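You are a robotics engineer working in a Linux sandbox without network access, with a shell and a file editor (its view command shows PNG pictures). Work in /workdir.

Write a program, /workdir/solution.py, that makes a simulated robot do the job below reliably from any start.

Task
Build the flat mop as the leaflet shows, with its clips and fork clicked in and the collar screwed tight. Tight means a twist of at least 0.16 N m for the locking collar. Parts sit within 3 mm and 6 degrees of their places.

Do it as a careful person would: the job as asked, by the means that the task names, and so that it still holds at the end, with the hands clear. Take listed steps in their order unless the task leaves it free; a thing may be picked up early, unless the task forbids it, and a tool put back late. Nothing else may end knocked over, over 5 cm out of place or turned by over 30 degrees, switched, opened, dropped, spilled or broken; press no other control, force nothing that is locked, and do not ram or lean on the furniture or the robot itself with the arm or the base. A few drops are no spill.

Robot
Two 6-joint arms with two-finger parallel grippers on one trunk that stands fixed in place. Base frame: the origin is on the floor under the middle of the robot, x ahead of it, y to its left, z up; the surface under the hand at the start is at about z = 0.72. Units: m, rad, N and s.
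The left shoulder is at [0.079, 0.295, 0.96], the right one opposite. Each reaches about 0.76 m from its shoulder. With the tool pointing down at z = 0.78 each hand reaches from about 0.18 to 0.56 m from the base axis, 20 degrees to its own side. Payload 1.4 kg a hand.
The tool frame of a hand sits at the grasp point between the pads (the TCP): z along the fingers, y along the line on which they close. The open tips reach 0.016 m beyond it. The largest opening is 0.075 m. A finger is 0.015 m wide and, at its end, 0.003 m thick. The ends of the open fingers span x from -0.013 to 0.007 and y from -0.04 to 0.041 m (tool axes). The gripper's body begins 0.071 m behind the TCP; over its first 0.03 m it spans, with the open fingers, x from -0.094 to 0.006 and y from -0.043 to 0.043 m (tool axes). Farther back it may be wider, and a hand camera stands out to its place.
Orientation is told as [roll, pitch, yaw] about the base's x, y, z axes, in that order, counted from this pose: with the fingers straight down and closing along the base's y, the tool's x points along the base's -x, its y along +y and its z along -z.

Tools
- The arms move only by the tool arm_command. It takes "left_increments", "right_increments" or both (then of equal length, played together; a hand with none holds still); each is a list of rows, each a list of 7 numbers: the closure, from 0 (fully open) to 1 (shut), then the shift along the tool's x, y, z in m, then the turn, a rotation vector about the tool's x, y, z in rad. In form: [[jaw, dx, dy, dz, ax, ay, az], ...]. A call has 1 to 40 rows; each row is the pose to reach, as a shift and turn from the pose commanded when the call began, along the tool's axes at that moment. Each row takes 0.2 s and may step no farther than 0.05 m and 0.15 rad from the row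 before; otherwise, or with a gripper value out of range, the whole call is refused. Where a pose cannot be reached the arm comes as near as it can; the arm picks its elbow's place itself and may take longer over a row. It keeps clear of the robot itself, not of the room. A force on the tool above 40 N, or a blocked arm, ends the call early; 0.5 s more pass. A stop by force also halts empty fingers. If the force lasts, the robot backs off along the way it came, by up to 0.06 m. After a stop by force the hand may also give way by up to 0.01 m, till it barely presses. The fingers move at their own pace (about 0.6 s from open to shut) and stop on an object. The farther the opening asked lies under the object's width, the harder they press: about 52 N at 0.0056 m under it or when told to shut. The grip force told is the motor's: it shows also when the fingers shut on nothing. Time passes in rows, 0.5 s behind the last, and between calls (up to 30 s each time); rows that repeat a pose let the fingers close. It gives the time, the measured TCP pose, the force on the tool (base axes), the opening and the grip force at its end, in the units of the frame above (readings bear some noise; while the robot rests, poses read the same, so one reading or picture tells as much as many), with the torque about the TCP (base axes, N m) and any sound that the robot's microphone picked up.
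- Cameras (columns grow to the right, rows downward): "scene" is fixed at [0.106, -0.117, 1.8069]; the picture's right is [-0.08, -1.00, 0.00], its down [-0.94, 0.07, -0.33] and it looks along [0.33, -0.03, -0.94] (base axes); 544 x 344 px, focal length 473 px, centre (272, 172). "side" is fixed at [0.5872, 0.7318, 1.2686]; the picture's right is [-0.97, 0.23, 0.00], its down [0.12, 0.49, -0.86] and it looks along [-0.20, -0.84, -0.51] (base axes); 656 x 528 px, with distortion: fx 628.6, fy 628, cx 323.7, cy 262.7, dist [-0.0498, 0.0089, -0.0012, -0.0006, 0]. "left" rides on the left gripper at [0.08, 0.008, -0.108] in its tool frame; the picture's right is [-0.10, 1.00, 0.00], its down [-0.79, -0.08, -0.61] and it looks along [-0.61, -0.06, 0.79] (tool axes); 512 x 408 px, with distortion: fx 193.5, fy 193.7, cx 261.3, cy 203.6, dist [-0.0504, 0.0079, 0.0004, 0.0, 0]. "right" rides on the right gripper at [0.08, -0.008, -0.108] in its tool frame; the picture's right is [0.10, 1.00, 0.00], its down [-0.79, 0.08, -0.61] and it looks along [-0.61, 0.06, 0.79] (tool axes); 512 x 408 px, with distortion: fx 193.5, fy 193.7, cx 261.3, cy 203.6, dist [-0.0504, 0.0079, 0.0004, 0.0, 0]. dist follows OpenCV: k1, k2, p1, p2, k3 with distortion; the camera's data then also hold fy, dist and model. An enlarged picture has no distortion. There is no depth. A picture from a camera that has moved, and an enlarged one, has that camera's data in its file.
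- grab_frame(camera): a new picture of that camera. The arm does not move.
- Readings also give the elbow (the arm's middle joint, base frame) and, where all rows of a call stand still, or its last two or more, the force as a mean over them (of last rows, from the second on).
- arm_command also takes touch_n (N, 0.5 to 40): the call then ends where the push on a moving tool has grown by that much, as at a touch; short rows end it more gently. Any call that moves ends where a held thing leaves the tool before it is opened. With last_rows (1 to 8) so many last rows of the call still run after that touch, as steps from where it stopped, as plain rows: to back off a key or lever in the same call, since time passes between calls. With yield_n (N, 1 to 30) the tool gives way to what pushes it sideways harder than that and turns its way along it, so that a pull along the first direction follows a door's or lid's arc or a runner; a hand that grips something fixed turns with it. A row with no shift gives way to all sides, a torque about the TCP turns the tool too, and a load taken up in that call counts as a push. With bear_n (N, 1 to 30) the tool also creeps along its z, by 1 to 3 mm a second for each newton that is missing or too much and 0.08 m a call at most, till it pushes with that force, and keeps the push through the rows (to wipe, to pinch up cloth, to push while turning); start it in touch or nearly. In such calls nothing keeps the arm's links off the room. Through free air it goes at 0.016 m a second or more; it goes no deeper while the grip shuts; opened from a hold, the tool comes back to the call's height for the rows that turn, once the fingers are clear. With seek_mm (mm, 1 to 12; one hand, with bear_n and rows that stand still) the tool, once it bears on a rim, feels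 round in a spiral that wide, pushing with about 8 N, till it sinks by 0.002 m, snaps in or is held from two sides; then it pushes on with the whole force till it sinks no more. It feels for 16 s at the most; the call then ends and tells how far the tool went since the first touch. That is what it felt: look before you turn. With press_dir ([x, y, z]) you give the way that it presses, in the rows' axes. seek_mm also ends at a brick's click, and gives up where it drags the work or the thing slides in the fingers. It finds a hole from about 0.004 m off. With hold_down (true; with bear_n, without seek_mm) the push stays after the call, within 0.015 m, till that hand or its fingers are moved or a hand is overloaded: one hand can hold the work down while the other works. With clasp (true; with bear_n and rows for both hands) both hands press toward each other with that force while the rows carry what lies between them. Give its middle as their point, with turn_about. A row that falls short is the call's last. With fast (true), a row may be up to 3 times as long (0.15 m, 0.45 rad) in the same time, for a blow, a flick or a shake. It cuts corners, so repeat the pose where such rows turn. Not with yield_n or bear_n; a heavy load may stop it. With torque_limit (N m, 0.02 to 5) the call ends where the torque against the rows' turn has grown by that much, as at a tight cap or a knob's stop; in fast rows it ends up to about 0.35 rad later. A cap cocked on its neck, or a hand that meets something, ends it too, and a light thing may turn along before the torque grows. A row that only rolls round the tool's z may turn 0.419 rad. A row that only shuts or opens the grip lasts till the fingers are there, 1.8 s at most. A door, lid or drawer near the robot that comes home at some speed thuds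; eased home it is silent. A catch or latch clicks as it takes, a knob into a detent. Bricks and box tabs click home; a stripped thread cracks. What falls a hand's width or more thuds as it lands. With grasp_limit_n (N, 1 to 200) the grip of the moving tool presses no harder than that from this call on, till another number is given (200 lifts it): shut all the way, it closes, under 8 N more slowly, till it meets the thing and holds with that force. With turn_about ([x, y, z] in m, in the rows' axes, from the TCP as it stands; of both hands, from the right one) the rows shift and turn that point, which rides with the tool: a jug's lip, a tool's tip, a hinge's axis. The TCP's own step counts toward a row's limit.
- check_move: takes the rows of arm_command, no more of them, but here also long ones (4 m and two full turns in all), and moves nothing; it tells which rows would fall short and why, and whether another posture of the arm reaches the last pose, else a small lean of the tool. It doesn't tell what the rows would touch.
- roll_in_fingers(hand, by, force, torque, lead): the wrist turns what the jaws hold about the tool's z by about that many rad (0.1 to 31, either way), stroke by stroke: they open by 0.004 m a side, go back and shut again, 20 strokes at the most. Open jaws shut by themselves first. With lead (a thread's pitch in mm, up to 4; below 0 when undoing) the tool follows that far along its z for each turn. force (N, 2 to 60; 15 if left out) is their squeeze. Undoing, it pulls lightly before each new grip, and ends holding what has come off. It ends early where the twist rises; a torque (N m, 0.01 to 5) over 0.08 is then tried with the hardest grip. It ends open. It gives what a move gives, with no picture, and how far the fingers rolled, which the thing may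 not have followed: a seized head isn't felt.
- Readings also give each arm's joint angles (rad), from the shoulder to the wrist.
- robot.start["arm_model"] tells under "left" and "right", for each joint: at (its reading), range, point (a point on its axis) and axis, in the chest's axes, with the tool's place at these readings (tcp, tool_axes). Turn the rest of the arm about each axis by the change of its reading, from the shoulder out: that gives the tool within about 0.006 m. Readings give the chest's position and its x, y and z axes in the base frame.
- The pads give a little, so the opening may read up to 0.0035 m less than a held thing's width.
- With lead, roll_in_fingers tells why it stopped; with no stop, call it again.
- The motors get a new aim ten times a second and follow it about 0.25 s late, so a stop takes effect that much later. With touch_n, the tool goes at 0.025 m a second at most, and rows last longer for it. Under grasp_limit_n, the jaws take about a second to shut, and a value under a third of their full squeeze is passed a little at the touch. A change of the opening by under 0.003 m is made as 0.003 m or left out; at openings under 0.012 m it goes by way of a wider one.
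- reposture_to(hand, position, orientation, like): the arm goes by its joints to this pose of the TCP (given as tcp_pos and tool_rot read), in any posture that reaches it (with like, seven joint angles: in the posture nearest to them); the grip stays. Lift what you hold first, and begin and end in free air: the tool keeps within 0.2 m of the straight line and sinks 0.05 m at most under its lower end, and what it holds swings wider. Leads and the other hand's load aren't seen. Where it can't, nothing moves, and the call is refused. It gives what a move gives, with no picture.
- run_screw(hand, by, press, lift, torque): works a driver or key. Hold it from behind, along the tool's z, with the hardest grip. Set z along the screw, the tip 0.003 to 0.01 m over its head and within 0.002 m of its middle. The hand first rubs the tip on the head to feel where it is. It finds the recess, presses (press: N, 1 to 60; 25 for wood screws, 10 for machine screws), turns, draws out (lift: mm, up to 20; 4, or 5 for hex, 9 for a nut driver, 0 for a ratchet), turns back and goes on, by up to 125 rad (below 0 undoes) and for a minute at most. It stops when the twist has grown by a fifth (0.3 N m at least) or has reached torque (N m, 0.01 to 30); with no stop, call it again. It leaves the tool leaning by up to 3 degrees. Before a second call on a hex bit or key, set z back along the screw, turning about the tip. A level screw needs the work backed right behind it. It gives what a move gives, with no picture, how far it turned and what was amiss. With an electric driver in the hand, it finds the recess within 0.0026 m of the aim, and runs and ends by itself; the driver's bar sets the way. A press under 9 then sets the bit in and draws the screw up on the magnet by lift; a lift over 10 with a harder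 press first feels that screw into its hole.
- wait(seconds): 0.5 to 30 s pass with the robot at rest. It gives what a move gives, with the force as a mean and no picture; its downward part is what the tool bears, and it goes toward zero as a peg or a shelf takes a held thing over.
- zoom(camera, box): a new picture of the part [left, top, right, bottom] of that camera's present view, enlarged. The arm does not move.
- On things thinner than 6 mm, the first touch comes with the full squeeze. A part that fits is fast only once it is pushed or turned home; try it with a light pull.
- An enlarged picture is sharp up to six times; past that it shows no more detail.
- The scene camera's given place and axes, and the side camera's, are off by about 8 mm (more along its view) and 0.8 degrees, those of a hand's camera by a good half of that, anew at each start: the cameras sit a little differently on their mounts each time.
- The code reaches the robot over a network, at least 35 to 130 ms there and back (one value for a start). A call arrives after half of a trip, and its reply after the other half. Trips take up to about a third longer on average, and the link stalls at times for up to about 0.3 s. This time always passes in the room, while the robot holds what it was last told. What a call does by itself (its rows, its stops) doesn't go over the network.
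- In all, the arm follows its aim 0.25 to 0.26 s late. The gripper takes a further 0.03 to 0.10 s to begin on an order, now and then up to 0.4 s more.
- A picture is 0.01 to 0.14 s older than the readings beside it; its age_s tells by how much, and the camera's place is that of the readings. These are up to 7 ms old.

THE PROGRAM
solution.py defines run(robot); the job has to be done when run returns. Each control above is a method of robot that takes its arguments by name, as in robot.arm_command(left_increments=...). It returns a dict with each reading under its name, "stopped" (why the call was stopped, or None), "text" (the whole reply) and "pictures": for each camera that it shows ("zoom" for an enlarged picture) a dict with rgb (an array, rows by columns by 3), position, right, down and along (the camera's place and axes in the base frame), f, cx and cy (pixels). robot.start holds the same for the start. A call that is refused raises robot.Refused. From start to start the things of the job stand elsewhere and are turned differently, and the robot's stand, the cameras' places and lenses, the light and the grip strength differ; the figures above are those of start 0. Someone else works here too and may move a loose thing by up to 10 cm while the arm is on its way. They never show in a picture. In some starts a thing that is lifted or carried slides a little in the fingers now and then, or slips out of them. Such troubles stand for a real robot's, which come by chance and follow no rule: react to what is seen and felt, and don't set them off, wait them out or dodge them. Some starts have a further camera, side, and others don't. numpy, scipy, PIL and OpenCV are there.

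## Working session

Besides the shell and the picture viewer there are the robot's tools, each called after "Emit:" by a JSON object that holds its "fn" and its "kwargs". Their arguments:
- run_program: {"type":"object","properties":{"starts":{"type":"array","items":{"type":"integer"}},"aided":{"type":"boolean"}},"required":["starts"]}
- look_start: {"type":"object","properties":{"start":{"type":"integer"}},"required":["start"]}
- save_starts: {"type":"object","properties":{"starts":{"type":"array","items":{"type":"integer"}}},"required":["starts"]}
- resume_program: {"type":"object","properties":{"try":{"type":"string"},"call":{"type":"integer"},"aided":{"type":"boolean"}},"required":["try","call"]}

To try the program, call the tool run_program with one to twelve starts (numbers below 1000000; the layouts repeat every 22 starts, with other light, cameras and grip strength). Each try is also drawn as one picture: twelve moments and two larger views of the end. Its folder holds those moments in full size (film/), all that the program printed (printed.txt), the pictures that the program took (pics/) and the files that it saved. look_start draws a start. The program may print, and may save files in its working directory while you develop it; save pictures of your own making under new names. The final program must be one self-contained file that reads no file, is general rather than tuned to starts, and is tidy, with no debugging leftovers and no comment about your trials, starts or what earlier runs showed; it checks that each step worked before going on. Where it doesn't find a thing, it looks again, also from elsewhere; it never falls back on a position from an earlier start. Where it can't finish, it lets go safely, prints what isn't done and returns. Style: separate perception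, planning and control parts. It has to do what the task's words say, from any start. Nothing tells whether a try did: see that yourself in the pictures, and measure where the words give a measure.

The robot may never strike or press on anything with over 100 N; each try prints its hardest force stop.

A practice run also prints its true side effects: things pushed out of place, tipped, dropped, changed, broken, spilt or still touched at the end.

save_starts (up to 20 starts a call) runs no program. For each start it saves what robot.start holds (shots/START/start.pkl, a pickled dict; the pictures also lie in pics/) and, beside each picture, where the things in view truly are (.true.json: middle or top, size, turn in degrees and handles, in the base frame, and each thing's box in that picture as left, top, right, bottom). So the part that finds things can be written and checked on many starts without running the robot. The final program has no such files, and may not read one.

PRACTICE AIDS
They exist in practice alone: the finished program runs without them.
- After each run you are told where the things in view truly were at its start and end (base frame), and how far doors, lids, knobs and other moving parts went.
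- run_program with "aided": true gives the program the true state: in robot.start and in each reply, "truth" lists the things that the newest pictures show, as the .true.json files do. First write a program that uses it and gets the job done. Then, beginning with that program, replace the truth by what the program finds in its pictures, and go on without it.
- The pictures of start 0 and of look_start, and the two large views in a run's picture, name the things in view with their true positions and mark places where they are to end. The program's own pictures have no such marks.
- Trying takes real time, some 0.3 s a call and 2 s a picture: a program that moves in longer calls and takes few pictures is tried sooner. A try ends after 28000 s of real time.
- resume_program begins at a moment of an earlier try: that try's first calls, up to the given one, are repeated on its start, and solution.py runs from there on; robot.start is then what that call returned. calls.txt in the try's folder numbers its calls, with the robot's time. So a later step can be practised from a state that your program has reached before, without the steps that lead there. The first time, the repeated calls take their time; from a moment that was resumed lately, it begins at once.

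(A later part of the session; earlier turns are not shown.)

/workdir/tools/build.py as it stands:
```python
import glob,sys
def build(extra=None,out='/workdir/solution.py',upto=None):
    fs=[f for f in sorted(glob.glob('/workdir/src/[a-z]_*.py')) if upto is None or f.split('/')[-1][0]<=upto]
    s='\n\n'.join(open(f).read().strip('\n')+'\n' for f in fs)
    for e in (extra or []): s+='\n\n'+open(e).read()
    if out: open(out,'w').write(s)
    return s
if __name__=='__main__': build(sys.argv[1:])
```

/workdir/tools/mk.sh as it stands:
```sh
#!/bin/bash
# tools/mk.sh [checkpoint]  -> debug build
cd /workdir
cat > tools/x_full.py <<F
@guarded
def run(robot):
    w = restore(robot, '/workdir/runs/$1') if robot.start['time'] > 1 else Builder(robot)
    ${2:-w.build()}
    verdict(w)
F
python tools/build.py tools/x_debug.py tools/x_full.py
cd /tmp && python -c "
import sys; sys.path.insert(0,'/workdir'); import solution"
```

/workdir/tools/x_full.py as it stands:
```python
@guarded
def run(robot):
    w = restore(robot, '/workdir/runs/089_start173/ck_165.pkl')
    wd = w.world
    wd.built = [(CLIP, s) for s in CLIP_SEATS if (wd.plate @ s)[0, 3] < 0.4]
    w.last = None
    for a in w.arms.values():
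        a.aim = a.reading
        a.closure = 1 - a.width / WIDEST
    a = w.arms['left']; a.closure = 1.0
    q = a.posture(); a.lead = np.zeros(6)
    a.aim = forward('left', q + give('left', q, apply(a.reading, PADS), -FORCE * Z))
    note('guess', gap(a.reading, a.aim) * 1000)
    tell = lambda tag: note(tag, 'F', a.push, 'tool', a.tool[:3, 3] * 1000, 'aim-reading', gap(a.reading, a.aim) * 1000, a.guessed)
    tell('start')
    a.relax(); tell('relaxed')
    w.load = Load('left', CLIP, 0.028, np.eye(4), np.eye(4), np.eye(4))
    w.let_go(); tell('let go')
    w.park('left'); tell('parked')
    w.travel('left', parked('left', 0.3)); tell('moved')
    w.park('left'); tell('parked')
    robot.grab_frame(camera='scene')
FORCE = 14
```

View /tmp/m.png

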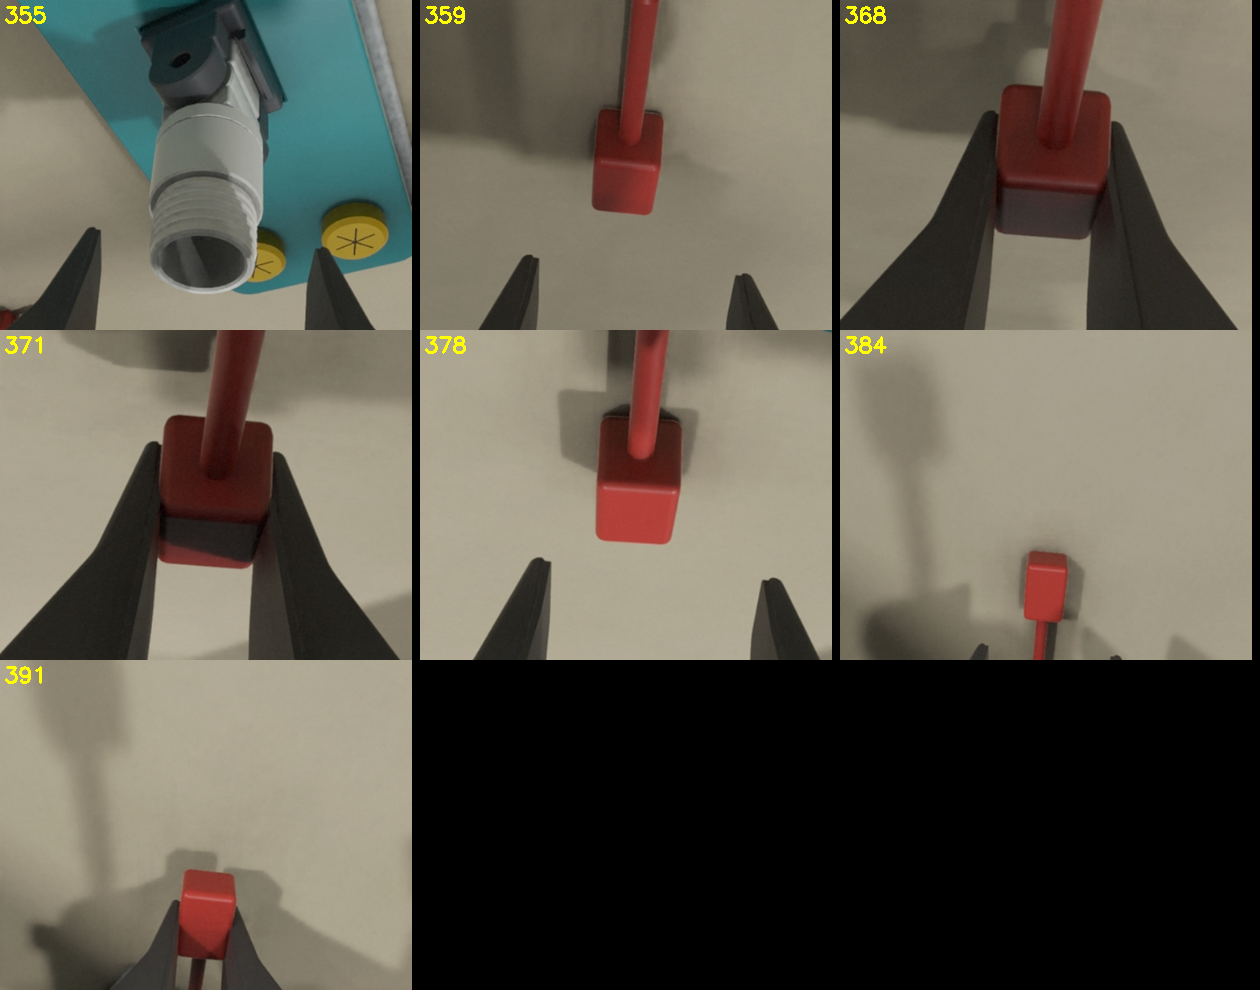

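```bash
cd /workdir; tools/mk.sh x 'until(w, 7)'; tail -5 solution.py
```

```text
@guarded
def run(robot):
    w = restore(robot, '/workdir/runs/x') if robot.start['time'] > 1 else Builder(robot)
    until(w, 7)
    verdict(w)
```

Emit:
{"fn": "run_program", "kwargs": {"starts": [189], "aided": true}}

```text
start 189: the program ran to its end; ended at 662 s after 400 calls; force stops 0; side effects: none; picture: runs/101_start189/film.png
truly, at the start (base frame, m): mop plate middle [0.402, -0.19, 0.729], turned -93.0 degrees; handle socket middle [0.576, -0.238, 0.759], turned 36.0 degrees; pivot pin middle [0.584, -0.079, 0.728], turned 1.0 degrees; handle tube middle [0.488, -0.466, 0.834], turned -112.0 degrees; cloth clip middle [0.488, 0.098, 0.73], turned -113.0 degrees; cloth clip middle [0.498, 0.015, 0.73], turned 145.0 degrees; cloth clip middle [0.465, 0.154, 0.73], turned -157.0 degrees; cloth clip middle [0.411, -0.009, 0.73], turned 130.0 degrees; swivel fork middle [0.291, 0.109, 0.736], turned -96.0 degrees; locking collar middle [0.46, -0.382, 0.733], turned -95.0 degrees; brown card box right lid wing middle [0.432, 0.321, 0.721], turned to 0.0 degrees (shut 90.0, open 0.0); brown card box lid flap middle [0.533, 0.225, 0.721], turned to 0.0 degrees (shut 90.0, open 0.0); brown card box lid middle [0.533, 0.324, 0.721], turned to 0.0 degrees (shut 90.0, open 0.0); handle stand middle [0.488, -0.466, 0.745], turned -112.0 degrees; brown card box right back ear middle [0.422, 0.428, 0.721], turned to 0.0 degrees (shut 90.0, open 0.0); brown card box left lid wing middle [0.634, 0.321, 0.721], turned to 0.0 degrees (shut 90.0, open 0.0)
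truly, at the end (base frame, m): mop plate middle [0.402, -0.19, 0.729], turned -93.0 degrees; handle socket middle [0.402, -0.191, 0.783], turned 86.0 degrees; pivot pin middle [0.402, -0.179, 0.762], turned 87.0 degrees; handle tube middle [0.488, -0.466, 0.834], turned -112.0 degrees; cloth clip middle [0.43, -0.097, 0.739], turned -123.0 degrees; cloth clip middle [0.384, -0.094, 0.739], turned -14.0 degrees; cloth clip middle [0.374, -0.284, 0.739], turned 105.0 degrees; cloth clip middle [0.42, -0.286, 0.739], turned -60.0 degrees; swivel fork middle [0.402, -0.19, 0.751], turned 88.0 degrees; locking collar middle [0.46, -0.382, 0.733], turned -95.0 degrees; brown card box right back ear middle [0.422, 0.428, 0.721], turned to 0.0 degrees (shut 90.0, open 0.0); brown card box right lid wing middle [0.432, 0.321, 0.721], turned to 0.0 degrees (shut 90.0, open 0.0); handle stand middle [0.488, -0.466, 0.745], turned -112.0 degrees; brown card box right side middle [0.422, 0.537, 0.721], turned to 0.0 degrees (shut 90.0, open 0.0); brown card box lid middle [0.533, 0.324, 0.721], turned to 0.0 degrees (shut 90.0, open 0.0); brown card box back wall middle [0.533, 0.428, 0.721], turned to -0.0 degrees (shut 90.0, open 0.0)
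truly, parts that move: brown card box right lid wing turns from 90 (shut) to 0 (open) degrees: 0 at the start, 0 to 0 on the way, 0 at the end; brown card box lid flap turns from 90 (shut) to 0 (open) degrees: 0 at the start, 0 to 0 on the way, 0 at the end; brown card box lid turns from 90 (shut) to 0 (open) degrees: 0 at the start, 0 to 0 on the way, 0 at the end; brown card box right back ear turns from 90 (shut) to 0 (open) degrees: 0 at the start, 0 to 0 on the way, 0 at the end; brown card box left lid wing turns from 90 (shut) to 0 (open) degrees: 0 at the start, 0 to 0 on the way, 0 at the end; brown card box right side turns from 90 (shut) to 0 (open) degrees: 0 at the start, 0 to 0 on the way, 0 at the end; brown card box back wall turns from 90 (shut) to 0 (open) degrees: -0 at the start, -0 to -0 on the way, -0 at the end
```

```bash
cd /workdir; awk '/CHECKPOINT step 6/{f=1} f' runs/101_start189/log.txt | grep -v "settle\|lead\|cmd" | cut -c1-220 | head -50; ls runs/101_start189/rec | tail -20; cat src/e_search.py; sed -n 1,298p src/d_perception.py | sed -n 95,298p
```

```text
[316 53s] CHECKPOINT step 6
[316 56s] plan r34,r33,r0,r0 at [ 0.61 -0.08  0.74]  spare 24
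[320 57s]   thing 0.97 0.93 n134 pin err [6.8 3.2 0.1] true [0.584, -0.079, 0.728] yaw 1.0 tilt 0 yaw -178.5
[323 57s] pick miss [ 0.65 -1.14  0.24]
[324 57s] pick miss [-0.75 -0.51  0.56]
[325 57s] pick miss [-0.9   0.97 -0.07]
[328 57s]    slid? 0.768 0.763 [-0.52  0.06 -1.45] -0.215
[328 57s]   load 0.93 0.71 n115 [-0.4   0.07 -1.49  0.11 -0.08  0.27] err [6.4 3.2 1.9] true [0.581, -0.079, 0.748] yaw 1.0 tilt 1
[328 60s] plan r33,r0,r0 at [0.3  0.   0.74]  spare 186
[330 60s]    slid? 0.714 0.715 [-0.5   0.08 -1.46] -0.440
[330 61s]   load 0.88 0.69 n115 [-0.32  0.09 -1.44  0.15 -0.19  0.14] err [0.3 3.1 0.7] true [0.29, -0.02, 0.744] yaw 59.0 tilt 2
[332 61s] down [3.06 3.2  1.18] [ 0.4 -0.  -1.5]
[336 61s]   thing 0.96 0.92 n135 pin err [1.8 2.2 1.3] true [0.292, -0.014, 0.728] yaw 60.0 tilt 0 yaw -120.4
[336 61s] plan r0,r0 at [0.31 0.01 0.74]  spare 89
[340 61s]   thing 0.96 0.98 n123 pin err [1.8 1.4 0.2] true [0.292, -0.014, 0.728] yaw 60.0 tilt 0 yaw -120.5
[343 61s] pick miss [ 0.47 -1.25  0.68]
[344 61s] pick miss [ 0.12 -0.39 -0.89]
[345 61s] pick miss [1.24 0.02 0.74]
[348 61s]    slid? 0.896 0.924 [ 0.29 -0.09  0.56] -1.995
[348 61s]   load 0.94 0.92 n105 [ 0.65 -0.16 -0.1   0.01 -0.08 -0.01] err [0.  0.9 0.7] true [0.292, -0.016, 0.75] yaw 59.0 tilt 0
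[348 61s] plan r0 at [ 0.41 -0.15  0.77]  spare 121
[348 61s] CHECKPOINT holding
[351 62s]    slid? 0.910 0.901 [ 0.35 -0.07  0.52] -0.049
[351 62s]   load 0.95 0.94 n105 [ 0.42 -0.08  0.33  0.02  0.01  0.03] err [ 3.2  0.8 -0.3] true [0.404, -0.124, 0.758] yaw 87.0 tilt 2
[352 62s]   plate 0.90 0.91 n338 err [ 3.   1.3 -1. ] true [0.402, -0.19, 0.729] yaw -93.0 tilt 0 yaw -92.9
[352 62s]    fused [ 0.   -0.13  0.28] [-0.11  0.04  0.  ] of [ 0.57 -0.26  0.84]
[352 62s] line 0 [-5.49 -0.94 -3.17] [ 1.36 -0.59 -0.03]
[359 62s]    slid? 0.915 0.920 [ 0.48 -0.02  0.43] 0.181
[359 62s]   load 0.95 0.93 n105 [ 0.51 -0.02  0.26  0.03  0.01  0.09] err [ 3.   0.2 -0.3] true [0.405, -0.129, 0.762] yaw 87.0 tilt 0
[360 62s]   plate 0.96 0.93 n294 err [ 3.4  1.1 -0.6] true [0.402, -0.19, 0.729] yaw -93.0 tilt 0 yaw -92.8
[360 62s]    fused [-0.01 -0.1   0.13] [-0.06  0.02 -0.01] of [ 0.27 -0.14  0.56]
[360 62s] line 1 [-0.18 -0.16  0.11] [ 0.17  0.18 -0.05]
[362 63s]   plate 0.91 0.89 n130 err [ 3.4  0.8 -0.3] true [0.402, -0.19, 0.729] yaw -93.0 tilt 0 yaw -92.9
[362 63s]    fused [-0.03 -0.15  0.09] [-0.11  0.03 -0.02] of [-0.02 -0.21  0.26]
[362 63s] FEED 0.000 left 6.455 slid 0.208 [ 2.49 -1.77  0.41] [0.62 1.37 0.22 0.08]
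[364 63s]   plate 0.92 0.86 n118 err [3.6 0.3 0. ] true [0.402, -0.19, 0.729] yaw -93.0 tilt 0 yaw -92.9
[364 63s]    fused [-0.04 -0.08  0.02] [-0.06  0.04 -0.03] of [-0.08 -0.09 -0.03]
[364 63s] FEED 0.291 left 4.005 slid 0.624 [ 2.73 -2.46  2.11] [ 0.28  1.14  0.45 -0.01]
[366 63s]   plate 0.93 0.85 n120 err [ 3.7  0.2 -0.1] true [0.402, -0.19, 0.729] yaw -93.0 tilt 0 yaw -92.8
[366 63s]    fused [-0.02 -0.16  0.05] [-0.12  0.02 -0.  ] of [-0.04 -0.2   0.09]
[366 63s] FEED 0.589 left 2.690 slid 0.839 [ 1.3  -0.04  0.9 ] [ 0.46  0.78  0.49 -0.18]
[368 63s]   plate 0.87 0.91 n128 err [3.4 0.1 0.1] true [0.402, -0.19, 0.729] yaw -93.0 tilt 0 yaw -92.8
[368 64s]    fused [-0.02 -0.   -0.01] [-0.    0.02 -0.02] of [-0.01 -0.02 -0.05]
[368 64s] FEED 1.197 left -3.813 slid 0.727 [ 1.17 -1.34  1.1 ] [ 0.33  0.73  0.09 -0.42]
[370 64s]   plate 0.86 0.92 n140 err [ 3.3 -0.  -0.1] true [0.402, -0.19, 0.729] yaw -93.0 tilt 0 yaw -92.8
[370 64s]    fused [-0.03 -0.04  0.01] [-0.03  0.03 -0.02] of [-0.04 -0.05  0.06]
[370 64s] FEED 1.000 left 30.978 slid 0.179 [ 2.18 -1.49  0.71] [-0.05 -0.92  0.01 -0.08]
[372 64s]   plate 0.85 0.89 n131 err [ 3.8 -0.  -0.5] true [0.402, -0.19, 0.729] yaw -93.0 tilt 0 yaw -92.9
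[372 64s]    fused [-0.03 -0.03  0.05] [-0.02  0.03 -0.02] of [-0.08 -0.05  0.45]
[372 64s] FEED 0.393 left 28.668 slid 0.163 [ 2.15 -0.99 -0.5 ] [-0.03 -0.7   0.3   0.05]
267_load.pkl
275_load.pkl
284_seated.pkl
287_thing.pkl
289_thing.pkl
293_thing.pkl
300_load.pkl
303_load.pkl
307_load.pkl
316_seated.pkl
320_thing.pkl
328_load.pkl
330_load.pkl
336_thing.pkl
340_thing.pkl
348_load.pkl
351_load.pkl
359_load.pkl
396_seated.pkl
398_seated.pkl
# =============================================================================
# Perception: searching the table
# =============================================================================

SURE, GOOD, LIKELY, FAINT = 0.65, 0.45, 0.4, 0.25
CELL = 3 * MM
GRID = np.stack(np.meshgrid(np.arange(0.17, 0.88, CELL), np.arange(-0.9, 0.6, CELL), indexing="ij"), axis=-1)
BLOBS = {LEAFLET: (0.04, 0.035), STAND: (0.035, 0.025), CLIP: (0.014, 0.01),
         FORK: (0.018, 0.015), SOCKET: (0.04, 0.013), PIN: (0.008, 0.008), TUBE: (0.011, 0.009),
         COLLAR: (0.015, 0.014)}


@dataclass(eq=False)
class Thing:
    """A thing with its pose, how well the pictures bore that out, and the shift that frees it of where it is."""
    kind: Kind
    pose: np.ndarray
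    score: float = 1.0
    out: np.ndarray = field(default_factory=lambda: 0.03 * Z)

    @property
    def middle(self):
        return apply(self.pose, self.kind.middle)

    @property
    def hull(self):
        return self.kind.hull.moved(self.pose)

    @property
    def solids(self):
        return [solid.moved(self.pose) for solid in self.kind.shape.solids]


def from_above(view, image, height):
    """An image of the view laid out on the table's grid at a height, and the cells that the view shows."""
    points = np.dstack([GRID, np.full(GRID.shape[:2], TABLE_Z + height)])
    uv = view.project(points)
    shown = view.shows(uv) & ((points - view.eye) @ view.camera[:3, 2] > 0.03)
    return sample(image, uv) * shown, shown


def blobs(kind, view, known, most, fallen=False):
    """Places where the view shows a patch of the part's colour and about its size, each after its clearness.

    The tube's patch is its knob, which is told from dark lines by having nothing dark around it.
    """
    found, blockers = [], view.blockers + [solid for thing in known for solid in thing.solids]
    height, size = BLOBS[kind]
    for floor in (0, STAND_HEIGHT, PLATE_TOP)[:2 + fallen]:
        like, shown = from_above(view, view.likeness[kind.colour], floor + height)
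        inner, outer, seen = (cv2.GaussianBlur(image, (0, 0), share * size / CELL)
                              for image, share in ((like, 0.5), (like, 1.6), (shown.astype(np.float32), 1.6)))
        if kind is TUBE:
            outer = np.maximum(outer, 0.8 * cv2.dilate(inner, cv2.circle(np.zeros((17, 17), np.uint8), (8, 8), 8, 1)))
        response = (inner - outer / np.maximum(seen, 0.3)) * shown
        peaks = (response > 0.12) & (response == cv2.dilate(response, np.ones((2 * int(1.5 * size / CELL) + 1,) * 2)))
        places = np.c_[GRID[peaks], np.full(peaks.sum(), TABLE_Z + floor + height)]
        free = ~hidden(blockers, view.eye, places, 6 * MM * (kind is not TUBE))
        free &= np.abs(floor_at(known, places) - floor) < (PLATE_TOP if fallen else STAND_HEIGHT) / 2
        found += zip(response[peaks][free], places[free])
    return sorted(found, key=lambda blob: -blob[0])[:most]


def teal_patches(view):
    """The middles of the largest patches of the plate's colour."""
    like = cv2.GaussianBlur(from_above(view, view.likeness[TEAL], PLATE_TOP)[0], (0, 0), 2)
    outlines = cv2.findContours((like > 0.4).astype(np.uint8), cv2.RETR_EXTERNAL, cv2.CHAIN_APPROX_SIMPLE)[0]
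    middles = [cv2.minAreaRect(outline)[0] for outline in sorted(outlines, key=cv2.contourArea, reverse=True)[:3]]
    return [np.r_[GRID[int(row), int(column)], TABLE_Z + PLATE_TOP] for column, row in middles]


def floor_at(things, places):
    """The height over the table of what a part lies on at places (..., 3)."""
    floor = np.zeros(np.shape(places)[:-1])
    for hull in (thing.hull for thing in things if thing.kind in (PLATE, STAND)):
        over = hull.distance(places * (1, 1, 0) + (hull.high[2] - MM) * Z) < 0
        floor = np.maximum(floor, over * (hull.high[2] - TABLE_Z))
    return floor


def grounded(kind, T, view, floor):
    """The pose moved along the line of sight till the thing lies on a floor that far over the table."""
    ray = apply(T, kind.middle) - view.eye
    drop = TABLE_Z + floor - apply(T, kind.hull.corners)[:, 2].min()
    return shift(ray * drop / min(ray[2], -0.3 * np.linalg.norm(ray))) @ T


def credit(thing, mistaken):
    """A find counts less where one has proved mistaken before."""
    return 0.6 ** sum(old.kind is thing.kind and np.linalg.norm(old.middle - thing.middle) < 0.02 for old in mistaken)


def search(kind, views, known, most, fallen=False, doubt=3.0, found=(), mistaken=()):
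    """The things of a kind that the views show apart from the known ones, with those found before; clearest first.

    Things that may have fallen are looked for in all their rests, and on the plate too.
    """
    found, blockers = list(found), [solid for thing in known for solid in thing.solids]
    places = [(*blob, view) for view in views for blob in blobs(kind, view, known, most + 2, fallen)]
    for _, place, view in sorted(places, key=lambda item: -item[0])[:3 * most + 6]:
        sure = [thing for thing in found if thing.score > SURE]
        if len(sure) >= most:
            break
        if any(np.linalg.norm((thing.middle - place)[:2]) < 0.035 for thing in sure):
            continue
        radius = 0.01 + 0.45 * BLOBS[kind][1] + kind.radius / 4
        floor = floor_at(known, place)
        poses = [shift(floor * Z) @ T for T in rest_poses(kind, place, None if fallen else 1)]
        fit = find_near(kind, poses, view, radius, doubt, blockers)
        new = Thing(kind, grounded(kind, fit.pose, view, floor), fit.score * standing_out(kind, fit.pose, view))
        new.score *= credit(new, mistaken)
        same = [thing for thing in found if np.linalg.norm((thing.middle - new.middle)[:2]) < max(0.027, kind.radius)]
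        if all(new.score > thing.score for thing in same):
            found = [thing for thing in found if thing not in same] + [new]
    return sorted(found, key=lambda thing: -thing.score)


def find_leaflet(views, plate):
    """The leaflet, which leans behind the parts and faces the robot; or None."""
    found = []
    for view in views:
        for _, place in blobs(LEAFLET, view, [], 7):
            if np.linalg.norm(place - plate[:3, 3]) > 0.15:
                fit = find_near(LEAFLET, [T for T in rest_poses(LEAFLET, place) if T[0, 0] > 0.8], view, 0.09, 10)
                found.append(Thing(LEAFLET, grounded(LEAFLET, fit.pose, view, 0), fit.score))
    return max((thing for thing in found if thing.score > LIKELY), key=lambda thing: thing.score, default=None)


def find_tube(views, stand, known, found, mistaken):
    """The tube hardly shows from above, so it is first sought in its stand; once missed there, it is sought lying."""
    upright = Thing(TUBE, stand.pose @ shift(STAND_FLOOR * Z), SURE, (STAND_HEIGHT + 0.01) * Z)
    lying = [thing for thing in found if thing.pose[2, 2] < 0.9]
    if credit(upright, mistaken) < 1:
        upright.score /= 2
        lying = search(TUBE, views, known + [upright], 1, True, found=lying, mistaken=mistaken)
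    return sorted(lying + [upright], key=lambda thing: -thing.score)


def standing_out(kind, T, view):
    """How much of the shape's outline has another colour beside it."""
    edges = visible_edges(kind.shape, T, view)
    ours = edges.outline & (edges.colour == kind.colour)
    if not ours.any():
        return 0.0
    fringe = edges.points + 2 * (edges.outside - edges.points)
    return 1 - 0.6 * view.like(edges.colour[ours], view.project(apply(T, fringe[ours]))).mean()


def bare_table(views):
    """The cells in which some view shows nothing but the table."""
    bare = np.zeros(GRID.shape[:2], bool)
    for view in views:
        red, blue, light = view.tints
        plain = (np.abs(blue - red) < 0.11) & (np.abs(red) < 0.07) & (light > -1.2)
        bare |= from_above(view, plain.astype(np.float32), 0)[0] > 0.5
    return cv2.medianBlur(bare.astype(np.uint8), 5) > 0


def right_edge(bare):
    """The y at which the table ends on the right, where a wall may stand."""
    share = bare[(GRID[:, 0, 0] > 0.25) & (GRID[:, 0, 0] < 0.58)].mean(axis=0)
    solid = np.convolve(share > 0.45, np.ones(15), "full")[14:] == 15
    return GRID[0, solid.argmax(), 1]


def hole_shown(T, view, blockers):
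    """From -1 to 1, how surely the socket in this pose has its cross hole where the view should show it."""
    eye = apply(inv(T), view.eye)
    centre = np.array([np.sign(eye[0]) * 11.8 * MM, 0, SOCKET_HOLE])
    spots = [apply(T, centre + ring(r, 0, 12) @ ALONG_X.T) for r in mm(1.3, 5.5)]
    covered = hidden([*view.blockers, *blockers], view.eye, spots[0], 1 * MM).any()
    if covered or not view.shows(view.project(spots[1])).all():
        return 0.0
    inside, outside = (np.median(sample(view.tints[2], view.project(points))) for points in spots)
    return (2 * ramp(outside - inside, 0.08, 0.55) - 1) * ramp(abs(unit(eye - centre)[0]), 0.3, 0.7)
    across: np.ndarray
    colour: np.ndarray
    outline: np.ndarray
    weight: np.ndarray
    outside: np.ndarray


def visible_edges(shape, T, view, blockers=(), most=400):
    eye = apply(inv(T), view.eye)
    ray = unit(eye - shape.edges[:, :3])
    a, b = (shape.edges[:, 6:9] * ray).sum(axis=1), (shape.edges[:, 9:12] * ray).sum(axis=1)
    flat = (shape.edges[:, 6:9] * shape.edges[:, 9:12]).sum(axis=1)
    contour, opening = a * b < 0, flat > 0.9999
    crease = (np.minimum(a, b) > 0.17) & (opening | (flat < 0.85))
    keep = np.flatnonzero((contour | crease) & (np.abs((shape.edges[:, 3:6] * ray).sum(axis=1)) < 0.96))
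    keep = keep[view.shows(view.project(apply(T, shape.edges[keep, :3])))]
    keep = keep[thinned(len(keep), most)]
    core, tangent, left, right, rest = np.split(shape.edges[keep], [3, 6, 9, 12], axis=1)
    a, b, contour, opening, flat = a[keep, None], b[keep, None], contour[keep], opening[keep], flat[keep, None]
    normal = unit(np.where(contour[:, None], left * np.abs(b) + right * np.abs(a), left + right))
    points, colour = core + rest[:, :1] * normal, rest[:, 1].astype(int)
    sharp = core + rest[:, :1] * (left + right) / (1 + np.maximum(flat, 0))
    world = apply(T, points)
    seen = ~hidden(shape.solids, eye, sharp + 0.1 * MM * normal, -0.03 * MM)
    seen &= ~hidden([*view.blockers, *blockers], view.eye, world + unit(view.eye - world) * 2.5 * MM, 1 * MM)
    seen &= (colour != DARK) | ~hidden(view.blockers, view.eye, 3 * world - 2 * view.eye, 1 * MM)
    outside = points + 2 * MM * normal
    outline = contour.copy()
    for solid, its_colour in zip(shape.solids, shape.colours):
        outline &= (colour != its_colour) | ~solid.crossed(eye, 3 * (points + 1 * MM * normal) - 2 * eye)
    uv = view.project(world)
    along = unit(view.project(apply(T, points + 0.1 * MM * tangent)) - uv)
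    across = np.c_[-along[:, 1], along[:, 0]]
    across *= np.where(((view.project(apply(T, outside)) - uv) * across).sum(axis=1) < 0, -1, 1)[:, None]
    weight = np.where(outline | opening, 1.0, 0.35)
    return Edges(*(column[seen] for column in (points, uv, across, colour, outline, weight, outside)))


def visible_skin(shape, T, view, blockers=(), most=120):
    """Points of the skin that the view shows, in the shape's frame, and their colours."""
    eye = apply(inv(T), view.eye)
    facing = (unit(eye - shape.skin[:, :3]) * shape.skin[:, 3:6]).sum(axis=1)
    skin = shape.skin[facing > 0.15 + 0.7 * (np.arange(len(facing)) * 0.618 % 1)]
    skin = skin[view.shows(view.project(apply(T, skin[:, :3])))]
    skin = skin[thinned(len(skin), most)]
    seen = ~hidden(shape.solids, eye, skin[:, :3] + 0.2 * MM * skin[:, 3:6])
    seen &= ~hidden([*view.blockers, *blockers], view.eye, apply(T, skin[:, :3]), 0.5 * MM)
    return skin[seen, :3], skin[seen, 6].astype(int)


def trace(view, edges, reach):
    """For each sample, the likeliest picture edge within reach pixels across it: its place and clearness."""
    reach = int(np.clip(np.ceil(reach), 2, 40))
    steps = np.arange(-reach - 3, reach + 4)
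    lines = edges.uv[:, None] + steps[:, None] * edges.across[:, None]
    along = np.c_[edges.across[:, 1], -edges.across[:, 0]][:, None]
    profile = sum(sample(view.image, lines + side * along) for side in (-2.6, -1.3, 0, 1.3, 2.6)) / 5
    slope = np.linalg.norm(profile[:, 2:] - profile[:, :-2], axis=2)[:, 1:-1]
    before, here, after = slope[:, :-2], slope[:, 1:-1], slope[:, 2:]
    contrast = here / (profile[:, 3:-3].mean(axis=2) + 25)
    like = view.like(edges.colour, lines)
    inner, outer = like[:, :-6], like[:, 6:]
    doubt = np.where(np.isin(edges.colour, CLEAR_COLOURS), 0.08, 0.45)[:, None]
    fitting = doubt + (1 - doubt) * inner * np.where(edges.outline[:, None], 1 - 0.9 * outer, outer)
    merit = ((here >= before) & (here > after)) * contrast / (contrast + 0.15) * fitting
    best = (merit * np.exp(-(steps[3:-3] / reach) ** 2)).argmax(axis=1)
    before, here, after, contrast, fitting, merit = (
        column[np.arange(len(best)), best] for column in (before, here, after, contrast, fitting, merit))
    curvature = np.minimum(before - 2 * here + after, -1e-6)
    offset = steps[3:-3][best] + np.clip((before - after) / (2 * curvature), -0.5, 0.5)
    clearness = (merit > 0) * ramp(contrast, 0.03, 0.11) * ramp(fitting, 0, 0.45)
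    return edges.uv + offset[:, None] * edges.across, clearness


def belief(shifts, turns, axes=np.eye(3)):
    """The information on a pose that is known within these spreads along and about the given axes."""
    both = np.kron(np.eye(2), axes)
    return both @ np.diag(1 / np.r_[np.broadcast_to(shifts, 3), np.broadcast_to(turns, 3)] ** 2) @ both.T


@dataclass
class Fit:
    """A shape's pose from pictures; the pictures' own information on it and how well they bear it out."""
    pose: np.ndarray
    information: np.ndarray
    support: float
    colour: float
    count: int

    @property
    def score(self):
        return self.support * (0.4 + 0.6 * self.colour) * min(1.0, self.count / 25)


NO_FIT = Fit(np.eye(4), np.zeros((6, 6)), 0.0, 0.0, 0)


def best_fit(fits, default=NO_FIT):
    return max(fits, key=lambda fit: fit.score, default=default)


def fit_edges(shape, T, views, prior, reach=3 * MM, blockers=(), expected=None):
    """Moves the shape from T onto the views' edges; the prior holds it near the expected pose."""
    expected = T if expected is None else expected
    middle = shape.corners.mean(axis=0)
    reaches = [reach, reach]
    while reaches[-1] > 0.9 * MM:
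        reaches.append(reaches[-1] * 0.6)
    for reach in reaches + reaches[-1:]:
        found = []
        for view in views:
            edges = visible_edges(shape, T, view, blockers)
            if len(edges.points):
                scale = view.scale(apply(T, middle))
                found.append((view, edges, scale, *trace(view, edges, reach * scale)))
        for _ in range(3):
            information, pull, agreed, total, count = np.zeros((6, 6)), np.zeros(6), 0.0, 1e-9, 0
            for view, edges, scale, targets, clearness in found:
                world = apply(T, edges.points)
                local = (world - view.eye) @ view.camera[:3, :3]
                miss = ((targets - view.project(world)) * edges.across).sum(axis=1)
                slope = np.c_[edges.across, -(edges.across * local[:, :2]).sum(axis=1) / local[:, 2]]
                slope = slope * view.f / local[:, 2:] @ view.camera[:3, :3].T
                jacobian = np.c_[slope, np.cross(world - T[:3, 3], slope)]
                swelling = edges.outline * scale
                spread = np.hypot(0.35, 0.25 * reach * scale)
                weight = edges.weight * clearness / (1 + (miss / (2 * spread)) ** 2) ** 2 / (3 * spread**2)
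                coupling = jacobian.T @ (weight * swelling)
                firmness = weight @ swelling**2 + 1 / OUTLINE_DOUBT**2
                information += jacobian.T @ (jacobian * weight[:, None]) - np.outer(coupling, coupling) / firmness
                pull += jacobian.T @ (weight * miss) - coupling * (weight @ (swelling * miss)) / firmness
                agreed += edges.weight @ (clearness * (np.abs(miss) < np.hypot(0.9, 0.5 * MM * scale)))
                total, count = total + edges.weight.sum(), count + len(miss)
            T = nudge(T, np.linalg.solve(information + prior, pull + prior @ gap(T, expected)))
    likes = [np.zeros(1)]
    for view in views:
        points, colours = visible_skin(shape, T, view, blockers)
        likes.append(view.like(colours, view.project(apply(T, points))))
    return Fit(T, information, agreed / total, float(np.concatenate(likes).mean()), count)


def match(shape, poses, offsets, view, grain, blockers=(), keep=3):
    """The few poses, each shifted by one of the offsets, that look most like the view, for a grid of that grain."""
    blur = max(0.55 * grain * view.scale(apply(poses[0], shape.corners.mean(axis=0))), 0.7)
    edge_field = cv2.GaussianBlur(view.edge_field, (0, 0), blur) * max(1.0, 1.3 * blur)
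    ranked = []
    for T in poses:
        edges = visible_edges(shape, T, view, blockers, most=140)
        skin, colours = visible_skin(shape, T, view, blockers, most=50)
        if len(edges.points) < 12 or not len(skin) or not edges.outline.any():
            continue
        doubled = np.c_[edges.across[:, 0] ** 2 - edges.across[:, 1] ** 2, 2 * edges.across.prod(axis=1)]
        fringe = (edges.points + (edges.outside - edges.points) * grain / (2 * MM))[edges.outline][::2]
        on_edges, inside, outside = (view.project(apply(T, points)[:, None] + offsets)
                                     for points in (edges.points, skin, fringe))
        lines = np.minimum((sample(edge_field, on_edges) * doubled[:, None]).sum(axis=2), 1)
        merit = (edges.weight @ (lines * view.shows(on_edges, 0)) / edges.weight.sum()
                 + (view.like(colours, inside) * view.shows(inside, 0)).mean(axis=0)
                 - 0.7 * view.like(edges.colour[edges.outline][::2], outside).mean(axis=0))
        ranked += [(merit[k], shift(offsets[k]) @ T) for k in np.argsort(-merit)[:6]]
    best = []
    for _, T in sorted(ranked, key=lambda item: -item[0]):
        steps = [gap(T, other) for other in best]
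        if all(np.linalg.norm(step[:3]) > 2.5 * grain or np.linalg.norm(step[3:]) > 0.4 for step in steps):
            best.append(T)
            if len(best) == keep:
                break
    return best


def disc(radius, grain, u=X, v=Y):
    """Offsets on a grid in the plane of u and v."""
    steps = np.arange(-int(radius / grain), int(radius / grain) + 1) * grain
    a, b = (column.ravel() for column in np.meshgrid(steps, steps))
    return (np.outer(a, u) + np.outer(b, v))[np.hypot(a, b) <= radius]


def find_leaning(kind, T, view, radius, blockers):
    """The best fit of a part that may be propped up on something, within the radius of a pose."""
    step, middle = min(8 * MM / kind.radius, 15 * DEG), apply(T, kind.middle)
    poses = [turn(tip, middle) @ T for tip in (0 * Z, *ring(step, 0, 6), *ring(2 * step, 0, 12))]
    offsets = np.vstack([disc(radius, 2.5 * MM) + z * Z for z in mm(-9, 0, 9)])
    prior = belief((0.02, 0.02, 6 * MM), (step / 2, step / 2, 0.3))
    starts = [T] + match(kind.shape, poses, offsets, view, 2.5 * MM, blockers, keep=4)
    return best_fit(fit_edges(kind.shape, start, [view], prior, 4 * MM, blockers) for start in starts)


def rest_poses(kind, place, rests=None):
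    """Ways in which a part may lie with its middle, or the tube with its knob, over a place, turned in small steps."""
    poses, (step, off) = [], (4 * DEG, -0.095) if kind is TUBE else (12 * DEG, 0)
    for rest in kind.rests[:rests]:
        period = kind.period if abs(rest[2, 2]) > 0.99 else 2 * np.pi
        poses += [shift((*place[:2], 0)) @ turn(Z * a) @ rest @ shift(off * Z)
                  for a in np.arange(0, max(period, 0.01), step)]
    return poses


def find_near(kind, poses, view, radius, doubt=1.0, blockers=()):
    """The best fit of a part on the table within the radius of these poses; doubt widens the camera's errors."""
    grain = max(kind.radius / 12, 2 * MM)
    prior = belief((0.02, 0.02, 1.5 * MM * doubt), (0.4 * DEG * doubt, 0.4 * DEG * doubt, 0.3))
    starts = match(kind.shape, poses, disc(radius, grain), view, grain, blockers)
    fits = [fit_edges(kind.shape, T, [view], prior, 1.6 * grain, blockers) for T in starts]
    return best_fit(fits, replace(NO_FIT, pose=poses[0]))
```

```bash
cd /workdir; sed -n 1,150p src/e_vision.py; sed -n 1,92p src/d_perception.py; ls runs/101_start189/ck*
```

```text
# =============================================================================
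# Perception: the cameras and what is known of the table
# =============================================================================

def camera_pose(picture):
    axes = np.c_[picture["right"], picture["down"], picture["along"]]
    return pose(Rotation.from_matrix(axes).as_matrix(), picture["position"])


def around(points, radius):
    """Six points at that distance from each of these."""
    return (np.reshape(points, (-1, 1, 3)) + radius * np.vstack([np.eye(3), -np.eye(3)])).reshape(-1, 3)


def blind_way(tool):
    """The level way in which a hand's camera looks at the fingertips; nought if it looks down on them."""
    sight = tool[:3, :3] @ unit(PADS - CAMERA)
    return unit(sight * (1, 1, 0)) if abs(sight[2]) < 0.6 else 0 * Z


def table_patch(xs, ys):
    return np.array(list(itertools.product(xs, ys, (TABLE_Z, TABLE_Z + 0.05))))


class Cameras:
    """Takes enlarged pictures of chosen places and gives each one its camera's true pose."""

    def __init__(self, link, arms):
        self.link, self.arms = link, arms
        self.lenses = {name: link.readings["pictures"][name] for name in ("scene", *HANDS)}
        self.mounts = {name: camera_pose(lens) for name, lens in self.lenses.items()}
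        for hand, arm in arms.items():
            self.mounts[hand] = inv(arm.reading) @ self.mounts[hand]
        self.chromas = {name: (0.0, 0.0) for name in self.lenses}

    def pose(self, name):
        return self.arms[name].tool @ self.mounts[name] if name in HANDS else self.mounts[name]

    def frame(self, name, points):
        """The part of the camera's plain picture that holds these points."""
        lens = self.lenses[name]
        size = np.array(lens["rgb"].shape[1::-1])
        if points is None:
            return [0, 0, *map(int, size)]
        local = apply(inv(self.pose(name)), points)
        rays = np.clip(local[:, :2] / np.maximum(local[:, 2:], 0.01), -1.6, 1.6)
        k1, k2 = lens.get("dist", (0, 0))[:2]
        squares = (rays**2).sum(axis=1, keepdims=True)
        uv = np.clip((lens["cx"], lens["cy"]) + lens["f"] * rays * (1 + k1 * squares + k2 * squares**2), 0, size)
        half = size / 2 * np.clip((np.ptp(uv, axis=0) / size).max(), 1 / 6, 1)
        middle = np.clip((uv.min(axis=0) + uv.max(axis=0)) / 2, half, size - half)
        return [int(v) for v in np.r_[middle - half, middle + half]]

    def look(self, name, points=None):
        reply = self.link.call("zoom", camera=name, box=self.frame(name, points))
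        picture, blockers = reply["pictures"]["zoom"], []
        for hand, arm in self.arms.items():
            if hand == name or name not in HANDS:
                solids = finger_solids(arm.width) + (HAND_BODY[:1] if hand == name else HAND_BODY)
                blockers += [solid.moved(arm.tool) for solid in solids]
        return View(picture["rgb"], self.pose(name), picture["f"], (picture["cx"] - 0.5, picture["cy"] - 0.5),
                    self.chromas[name], blockers)

    def balance(self, name):
        """Learns the table's colour in this camera's pictures; gives its whole view."""
        view = self.look(name)
        uv = view.project(disc(0.2, 0.01) + (0.45, -0.1, TABLE_Z))
        self.chromas[name] = view.table_chroma = np.median(chroma(sample(view.image, uv[view.shows(uv)])), axis=1)
        return view

    def fit_mount(self, hand):
        """Corrects a hand camera's place by the open fingers that it shows; tells whether they were clear."""
        arm = self.arms[hand]
        view = self.look(hand, apply(arm.tool, mm((20, 57, 10), (-20, -57, 10))))
        view.camera, view.blockers = self.mounts[hand], []
        fit = fit_fingertips(view, arm.width)
        if fit.support > 0.8:
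            self.mounts[hand] = inv(fit.pose) @ self.mounts[hand]
        return fit.support > 0.8

    def align(self, name, seen, true):
        """Corrects the scene camera's place by a thing on the table whose true pose has become known."""
        if name not in HANDS:
            correction = nudge(shift(seen[:3, 3]), gap(seen, true) * (1, 1, 1, 0, 0, 1)) @ shift(-seen[:3, 3])
            self.mounts[name] = correction @ self.mounts[name]

    def tiles(self, name):
        """Views that together cover the table."""
        return [self.look(name, table_patch(xs, (y - 0.23, y + 0.23)))
                for y in (-0.45, -0.08, 0.29) for xs in ((0.2, 0.52), (0.46, 0.8))]


class World:
    """Where the plate, the parts and the things around them are."""

    def __init__(self, calibration):
        self.calibration = calibration
        self.built, self.loose = [], []
        self.stand = self.leaflet = self.bare = None
        self.wall = -0.55

    @property
    def plate(self):
        return self.calibration.plate()

    def built_things(self):
        return [Thing(PLATE, self.plate)] + [Thing(kind, self.plate @ seat) for kind, seat in self.built]

    def fixtures(self):
        return self.built_things() + [thing for thing in (self.stand, self.leaflet) if thing]

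    def assembly(self):
        """The shape of the plate with the parts on it; those that may lie loosely only block the view."""
        return sum(((kind.shape if kind in (CLIP, FORK, SOCKET) else kind.shape.faceless(3 * MM)).moved(seat)
                    for kind, seat in self.built), PLATE.shape)

    def free_seats(self, step):
        return [seat for seat in step.seats if not any(seat is taken for _, taken in self.built)]

    def obstacles(self, without=None):
        solids = [box((-1, -2, 0), (2, self.wall + 0.01, 2)), box((-1, 0.58, 0), (2, 2, 1.05))]
        solids += [solid for thing in self.built_things() for solid in thing.solids]
        solids += [thing.hull.grown(5 * MM) for thing in self.loose if thing is not without]
        fixed = (self.stand, 2 * MM), (self.leaflet, 15 * MM)
        return solids + [thing.hull.grown(margin) for thing, margin in fixed if thing]

    def blockers(self, without=None):
        return [solid for thing in self.fixtures() + self.loose if thing is not without for solid in thing.solids]


@dataclass
class Load:
    """A part in a hand: where it lay, and its poses in the tool's frame as last seen and as gripped or slid to."""
    hand: str
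    kind: Kind
    width: float
    lay: np.ndarray
    pose: np.ndarray
    gripped: np.ndarray
    troubles: int = 0

    @property
    def cloud(self):
        return apply(self.pose, self.kind.cloud)

    @property
    def grasp(self):
        return Grasp(inv(self.pose), self.width)


# =============================================================================
# Perception: fitting shapes to pictures
# =============================================================================

CLEAR_COLOURS = (TEAL, YELLOW, RED, WOOD)
OUTLINE_DOUBT = 0.07 * MM


def sample(image, uv):
    """The image's values at pixel places (..., 2)."""
    flat = uv.reshape(-1, 2).astype(np.float32)
    grid = np.resize(flat, (-(-max(len(flat), 1) // 1024), 1024, 2))
    values = cv2.remap(image, grid, None, cv2.INTER_LINEAR, borderMode=cv2.BORDER_REPLICATE)
    return values.reshape((-1,) + image.shape[2:])[:len(flat)].reshape(uv.shape[:-1] + image.shape[2:])


def thinned(count, most):
    return np.unique(np.linspace(0, count - 1, min(count, most)).astype(int))


def chroma(rgb):
    """Logarithms of red and of blue against green."""
    logs = np.log(rgb + 2.0)
    return logs[..., 0] - logs[..., 1], logs[..., 2] - logs[..., 1]


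class View:
    """An undistorted picture with its camera's pose, the table's chroma in it and the solids that block it."""

    def __init__(self, rgb, camera, f, centre, table_chroma, blockers=()):
        self.image = cv2.GaussianBlur(rgb.astype(np.float32), (0, 0), 0.8)
        self.camera, self.f, self.centre = camera, f, np.asarray(centre, float)
        self.table_chroma, self.blockers = table_chroma, list(blockers)

    @property
    def eye(self):
        return self.camera[:3, 3]

    def project(self, points):
        local = (points - self.eye) @ self.camera[:3, :3]
        return self.centre + self.f * local[..., :2] / np.maximum(local[..., 2:], 1e-3)

    def shows(self, uv, border=3):
        return ((uv > border) & (uv < np.array(self.image.shape[1::-1]) - 1 - border)).all(axis=-1)

    def scale(self, point):
        """Pixels for each metre at that point."""
        return self.f / max((point - self.eye) @ self.camera[:3, 2], 0.02)

    @cached_property
    def tints(self):
        """Red and blue against the table's, and the brightness against the picture's, as logarithms."""
        smooth = cv2.GaussianBlur(self.image, (0, 0), 0.9)
        red, blue = chroma(smooth)
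        light = np.log(smooth.mean(axis=2) + 2)
        return red - self.table_chroma[0], blue - self.table_chroma[1], light - np.percentile(light[::8, ::8], 70)

    @cached_property
    def likeness(self):
        """For each colour, how much each pixel looks like it, from 0 to 1."""
        red, blue, light = self.tints
        teal, scarlet = ramp(-red, 0.25, 0.5), ramp(red, 0.42, 0.65) * ramp(blue, -0.45, -0.25)
        yellow = ramp(-blue - red, 0.3, 0.55) * (1 - scarlet) * ramp(-blue, 0.2, 0.45)
        plain = (1 - teal) * (1 - ramp(red, 0.15, 0.35))
        maps = {TEAL: teal, YELLOW: yellow, RED: scarlet,
                DARK: plain * ramp(blue - red, 0.05, 0.2) * ramp(-light, 0.25, 0.6),
                GREY: plain * ramp(blue - red, 0.0, 0.13) * ramp(light, -1.1, -0.6),
                WOOD: ramp(red - blue, 0.22, 0.4) * ramp(red, 0.08, 0.17) * (1 - scarlet) * (1 - yellow),
                METAL: plain * ramp(blue - red, -0.2, -0.05), PLAIN: plain}
        return [maps[colour].astype(np.float32) for colour in COLOURS]

    def like(self, colours, uv):
        """The likeness at pixel places (n, ..., 2) to each one's own colour (n)."""
        result = np.zeros(uv.shape[:-1], np.float32)
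        for colour in np.unique(colours):
            result[colours == colour] = sample(self.likeness[colour], uv[colours == colour])
        return result

    @cached_property
    def edge_field(self):
        """Thin edges as vectors of their doubled angle, longer where they are clearer."""
        dx, dy = (cv2.Sobel(self.image, cv2.CV_32F, *order, scale=1 / 4) for order in ((1, 0), (0, 1)))
        doubled = np.dstack([(dx * dx - dy * dy).sum(axis=2), 2 * (dx * dy).sum(axis=2)])
        power = np.linalg.norm(doubled, axis=2) + 1e-6
        strength = np.sqrt(power) / (self.image.mean(axis=2) + 25)
        ridge = strength > 0.85 * cv2.dilate(strength, np.ones((3, 3)))
        return doubled * (ridge * ramp(strength, 0.04, 0.16) / power)[..., None]


@dataclass
class Edges:
    """The edge samples of a shape that one view shows, in the shape's frame and in the picture."""
runs/101_start189/ck_070.pkl
runs/101_start189/ck_082.pkl
runs/101_start189/ck_101.pkl
runs/101_start189/ck_116.pkl
runs/101_start189/ck_153.pkl
runs/101_start189/ck_166.pkl
runs/101_start189/ck_182.pkl
runs/101_start189/ck_215.pkl
runs/101_start189/ck_231.pkl
runs/101_start189/ck_263.pkl
runs/101_start189/ck_284.pkl
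runs/101_start189/ck_300.pkl
runs/101_start189/ck_316.pkl
runs/101_start189/ck_348.pkl
```

Emit:
{"fn": "save_starts", "kwargs": {"starts": [189]}}

```text
shots/189: start.pkl, pics/000_scene.true.json, pics/000_right.true.json, pics/000_left.true.json, pics/000_side.true.json
```

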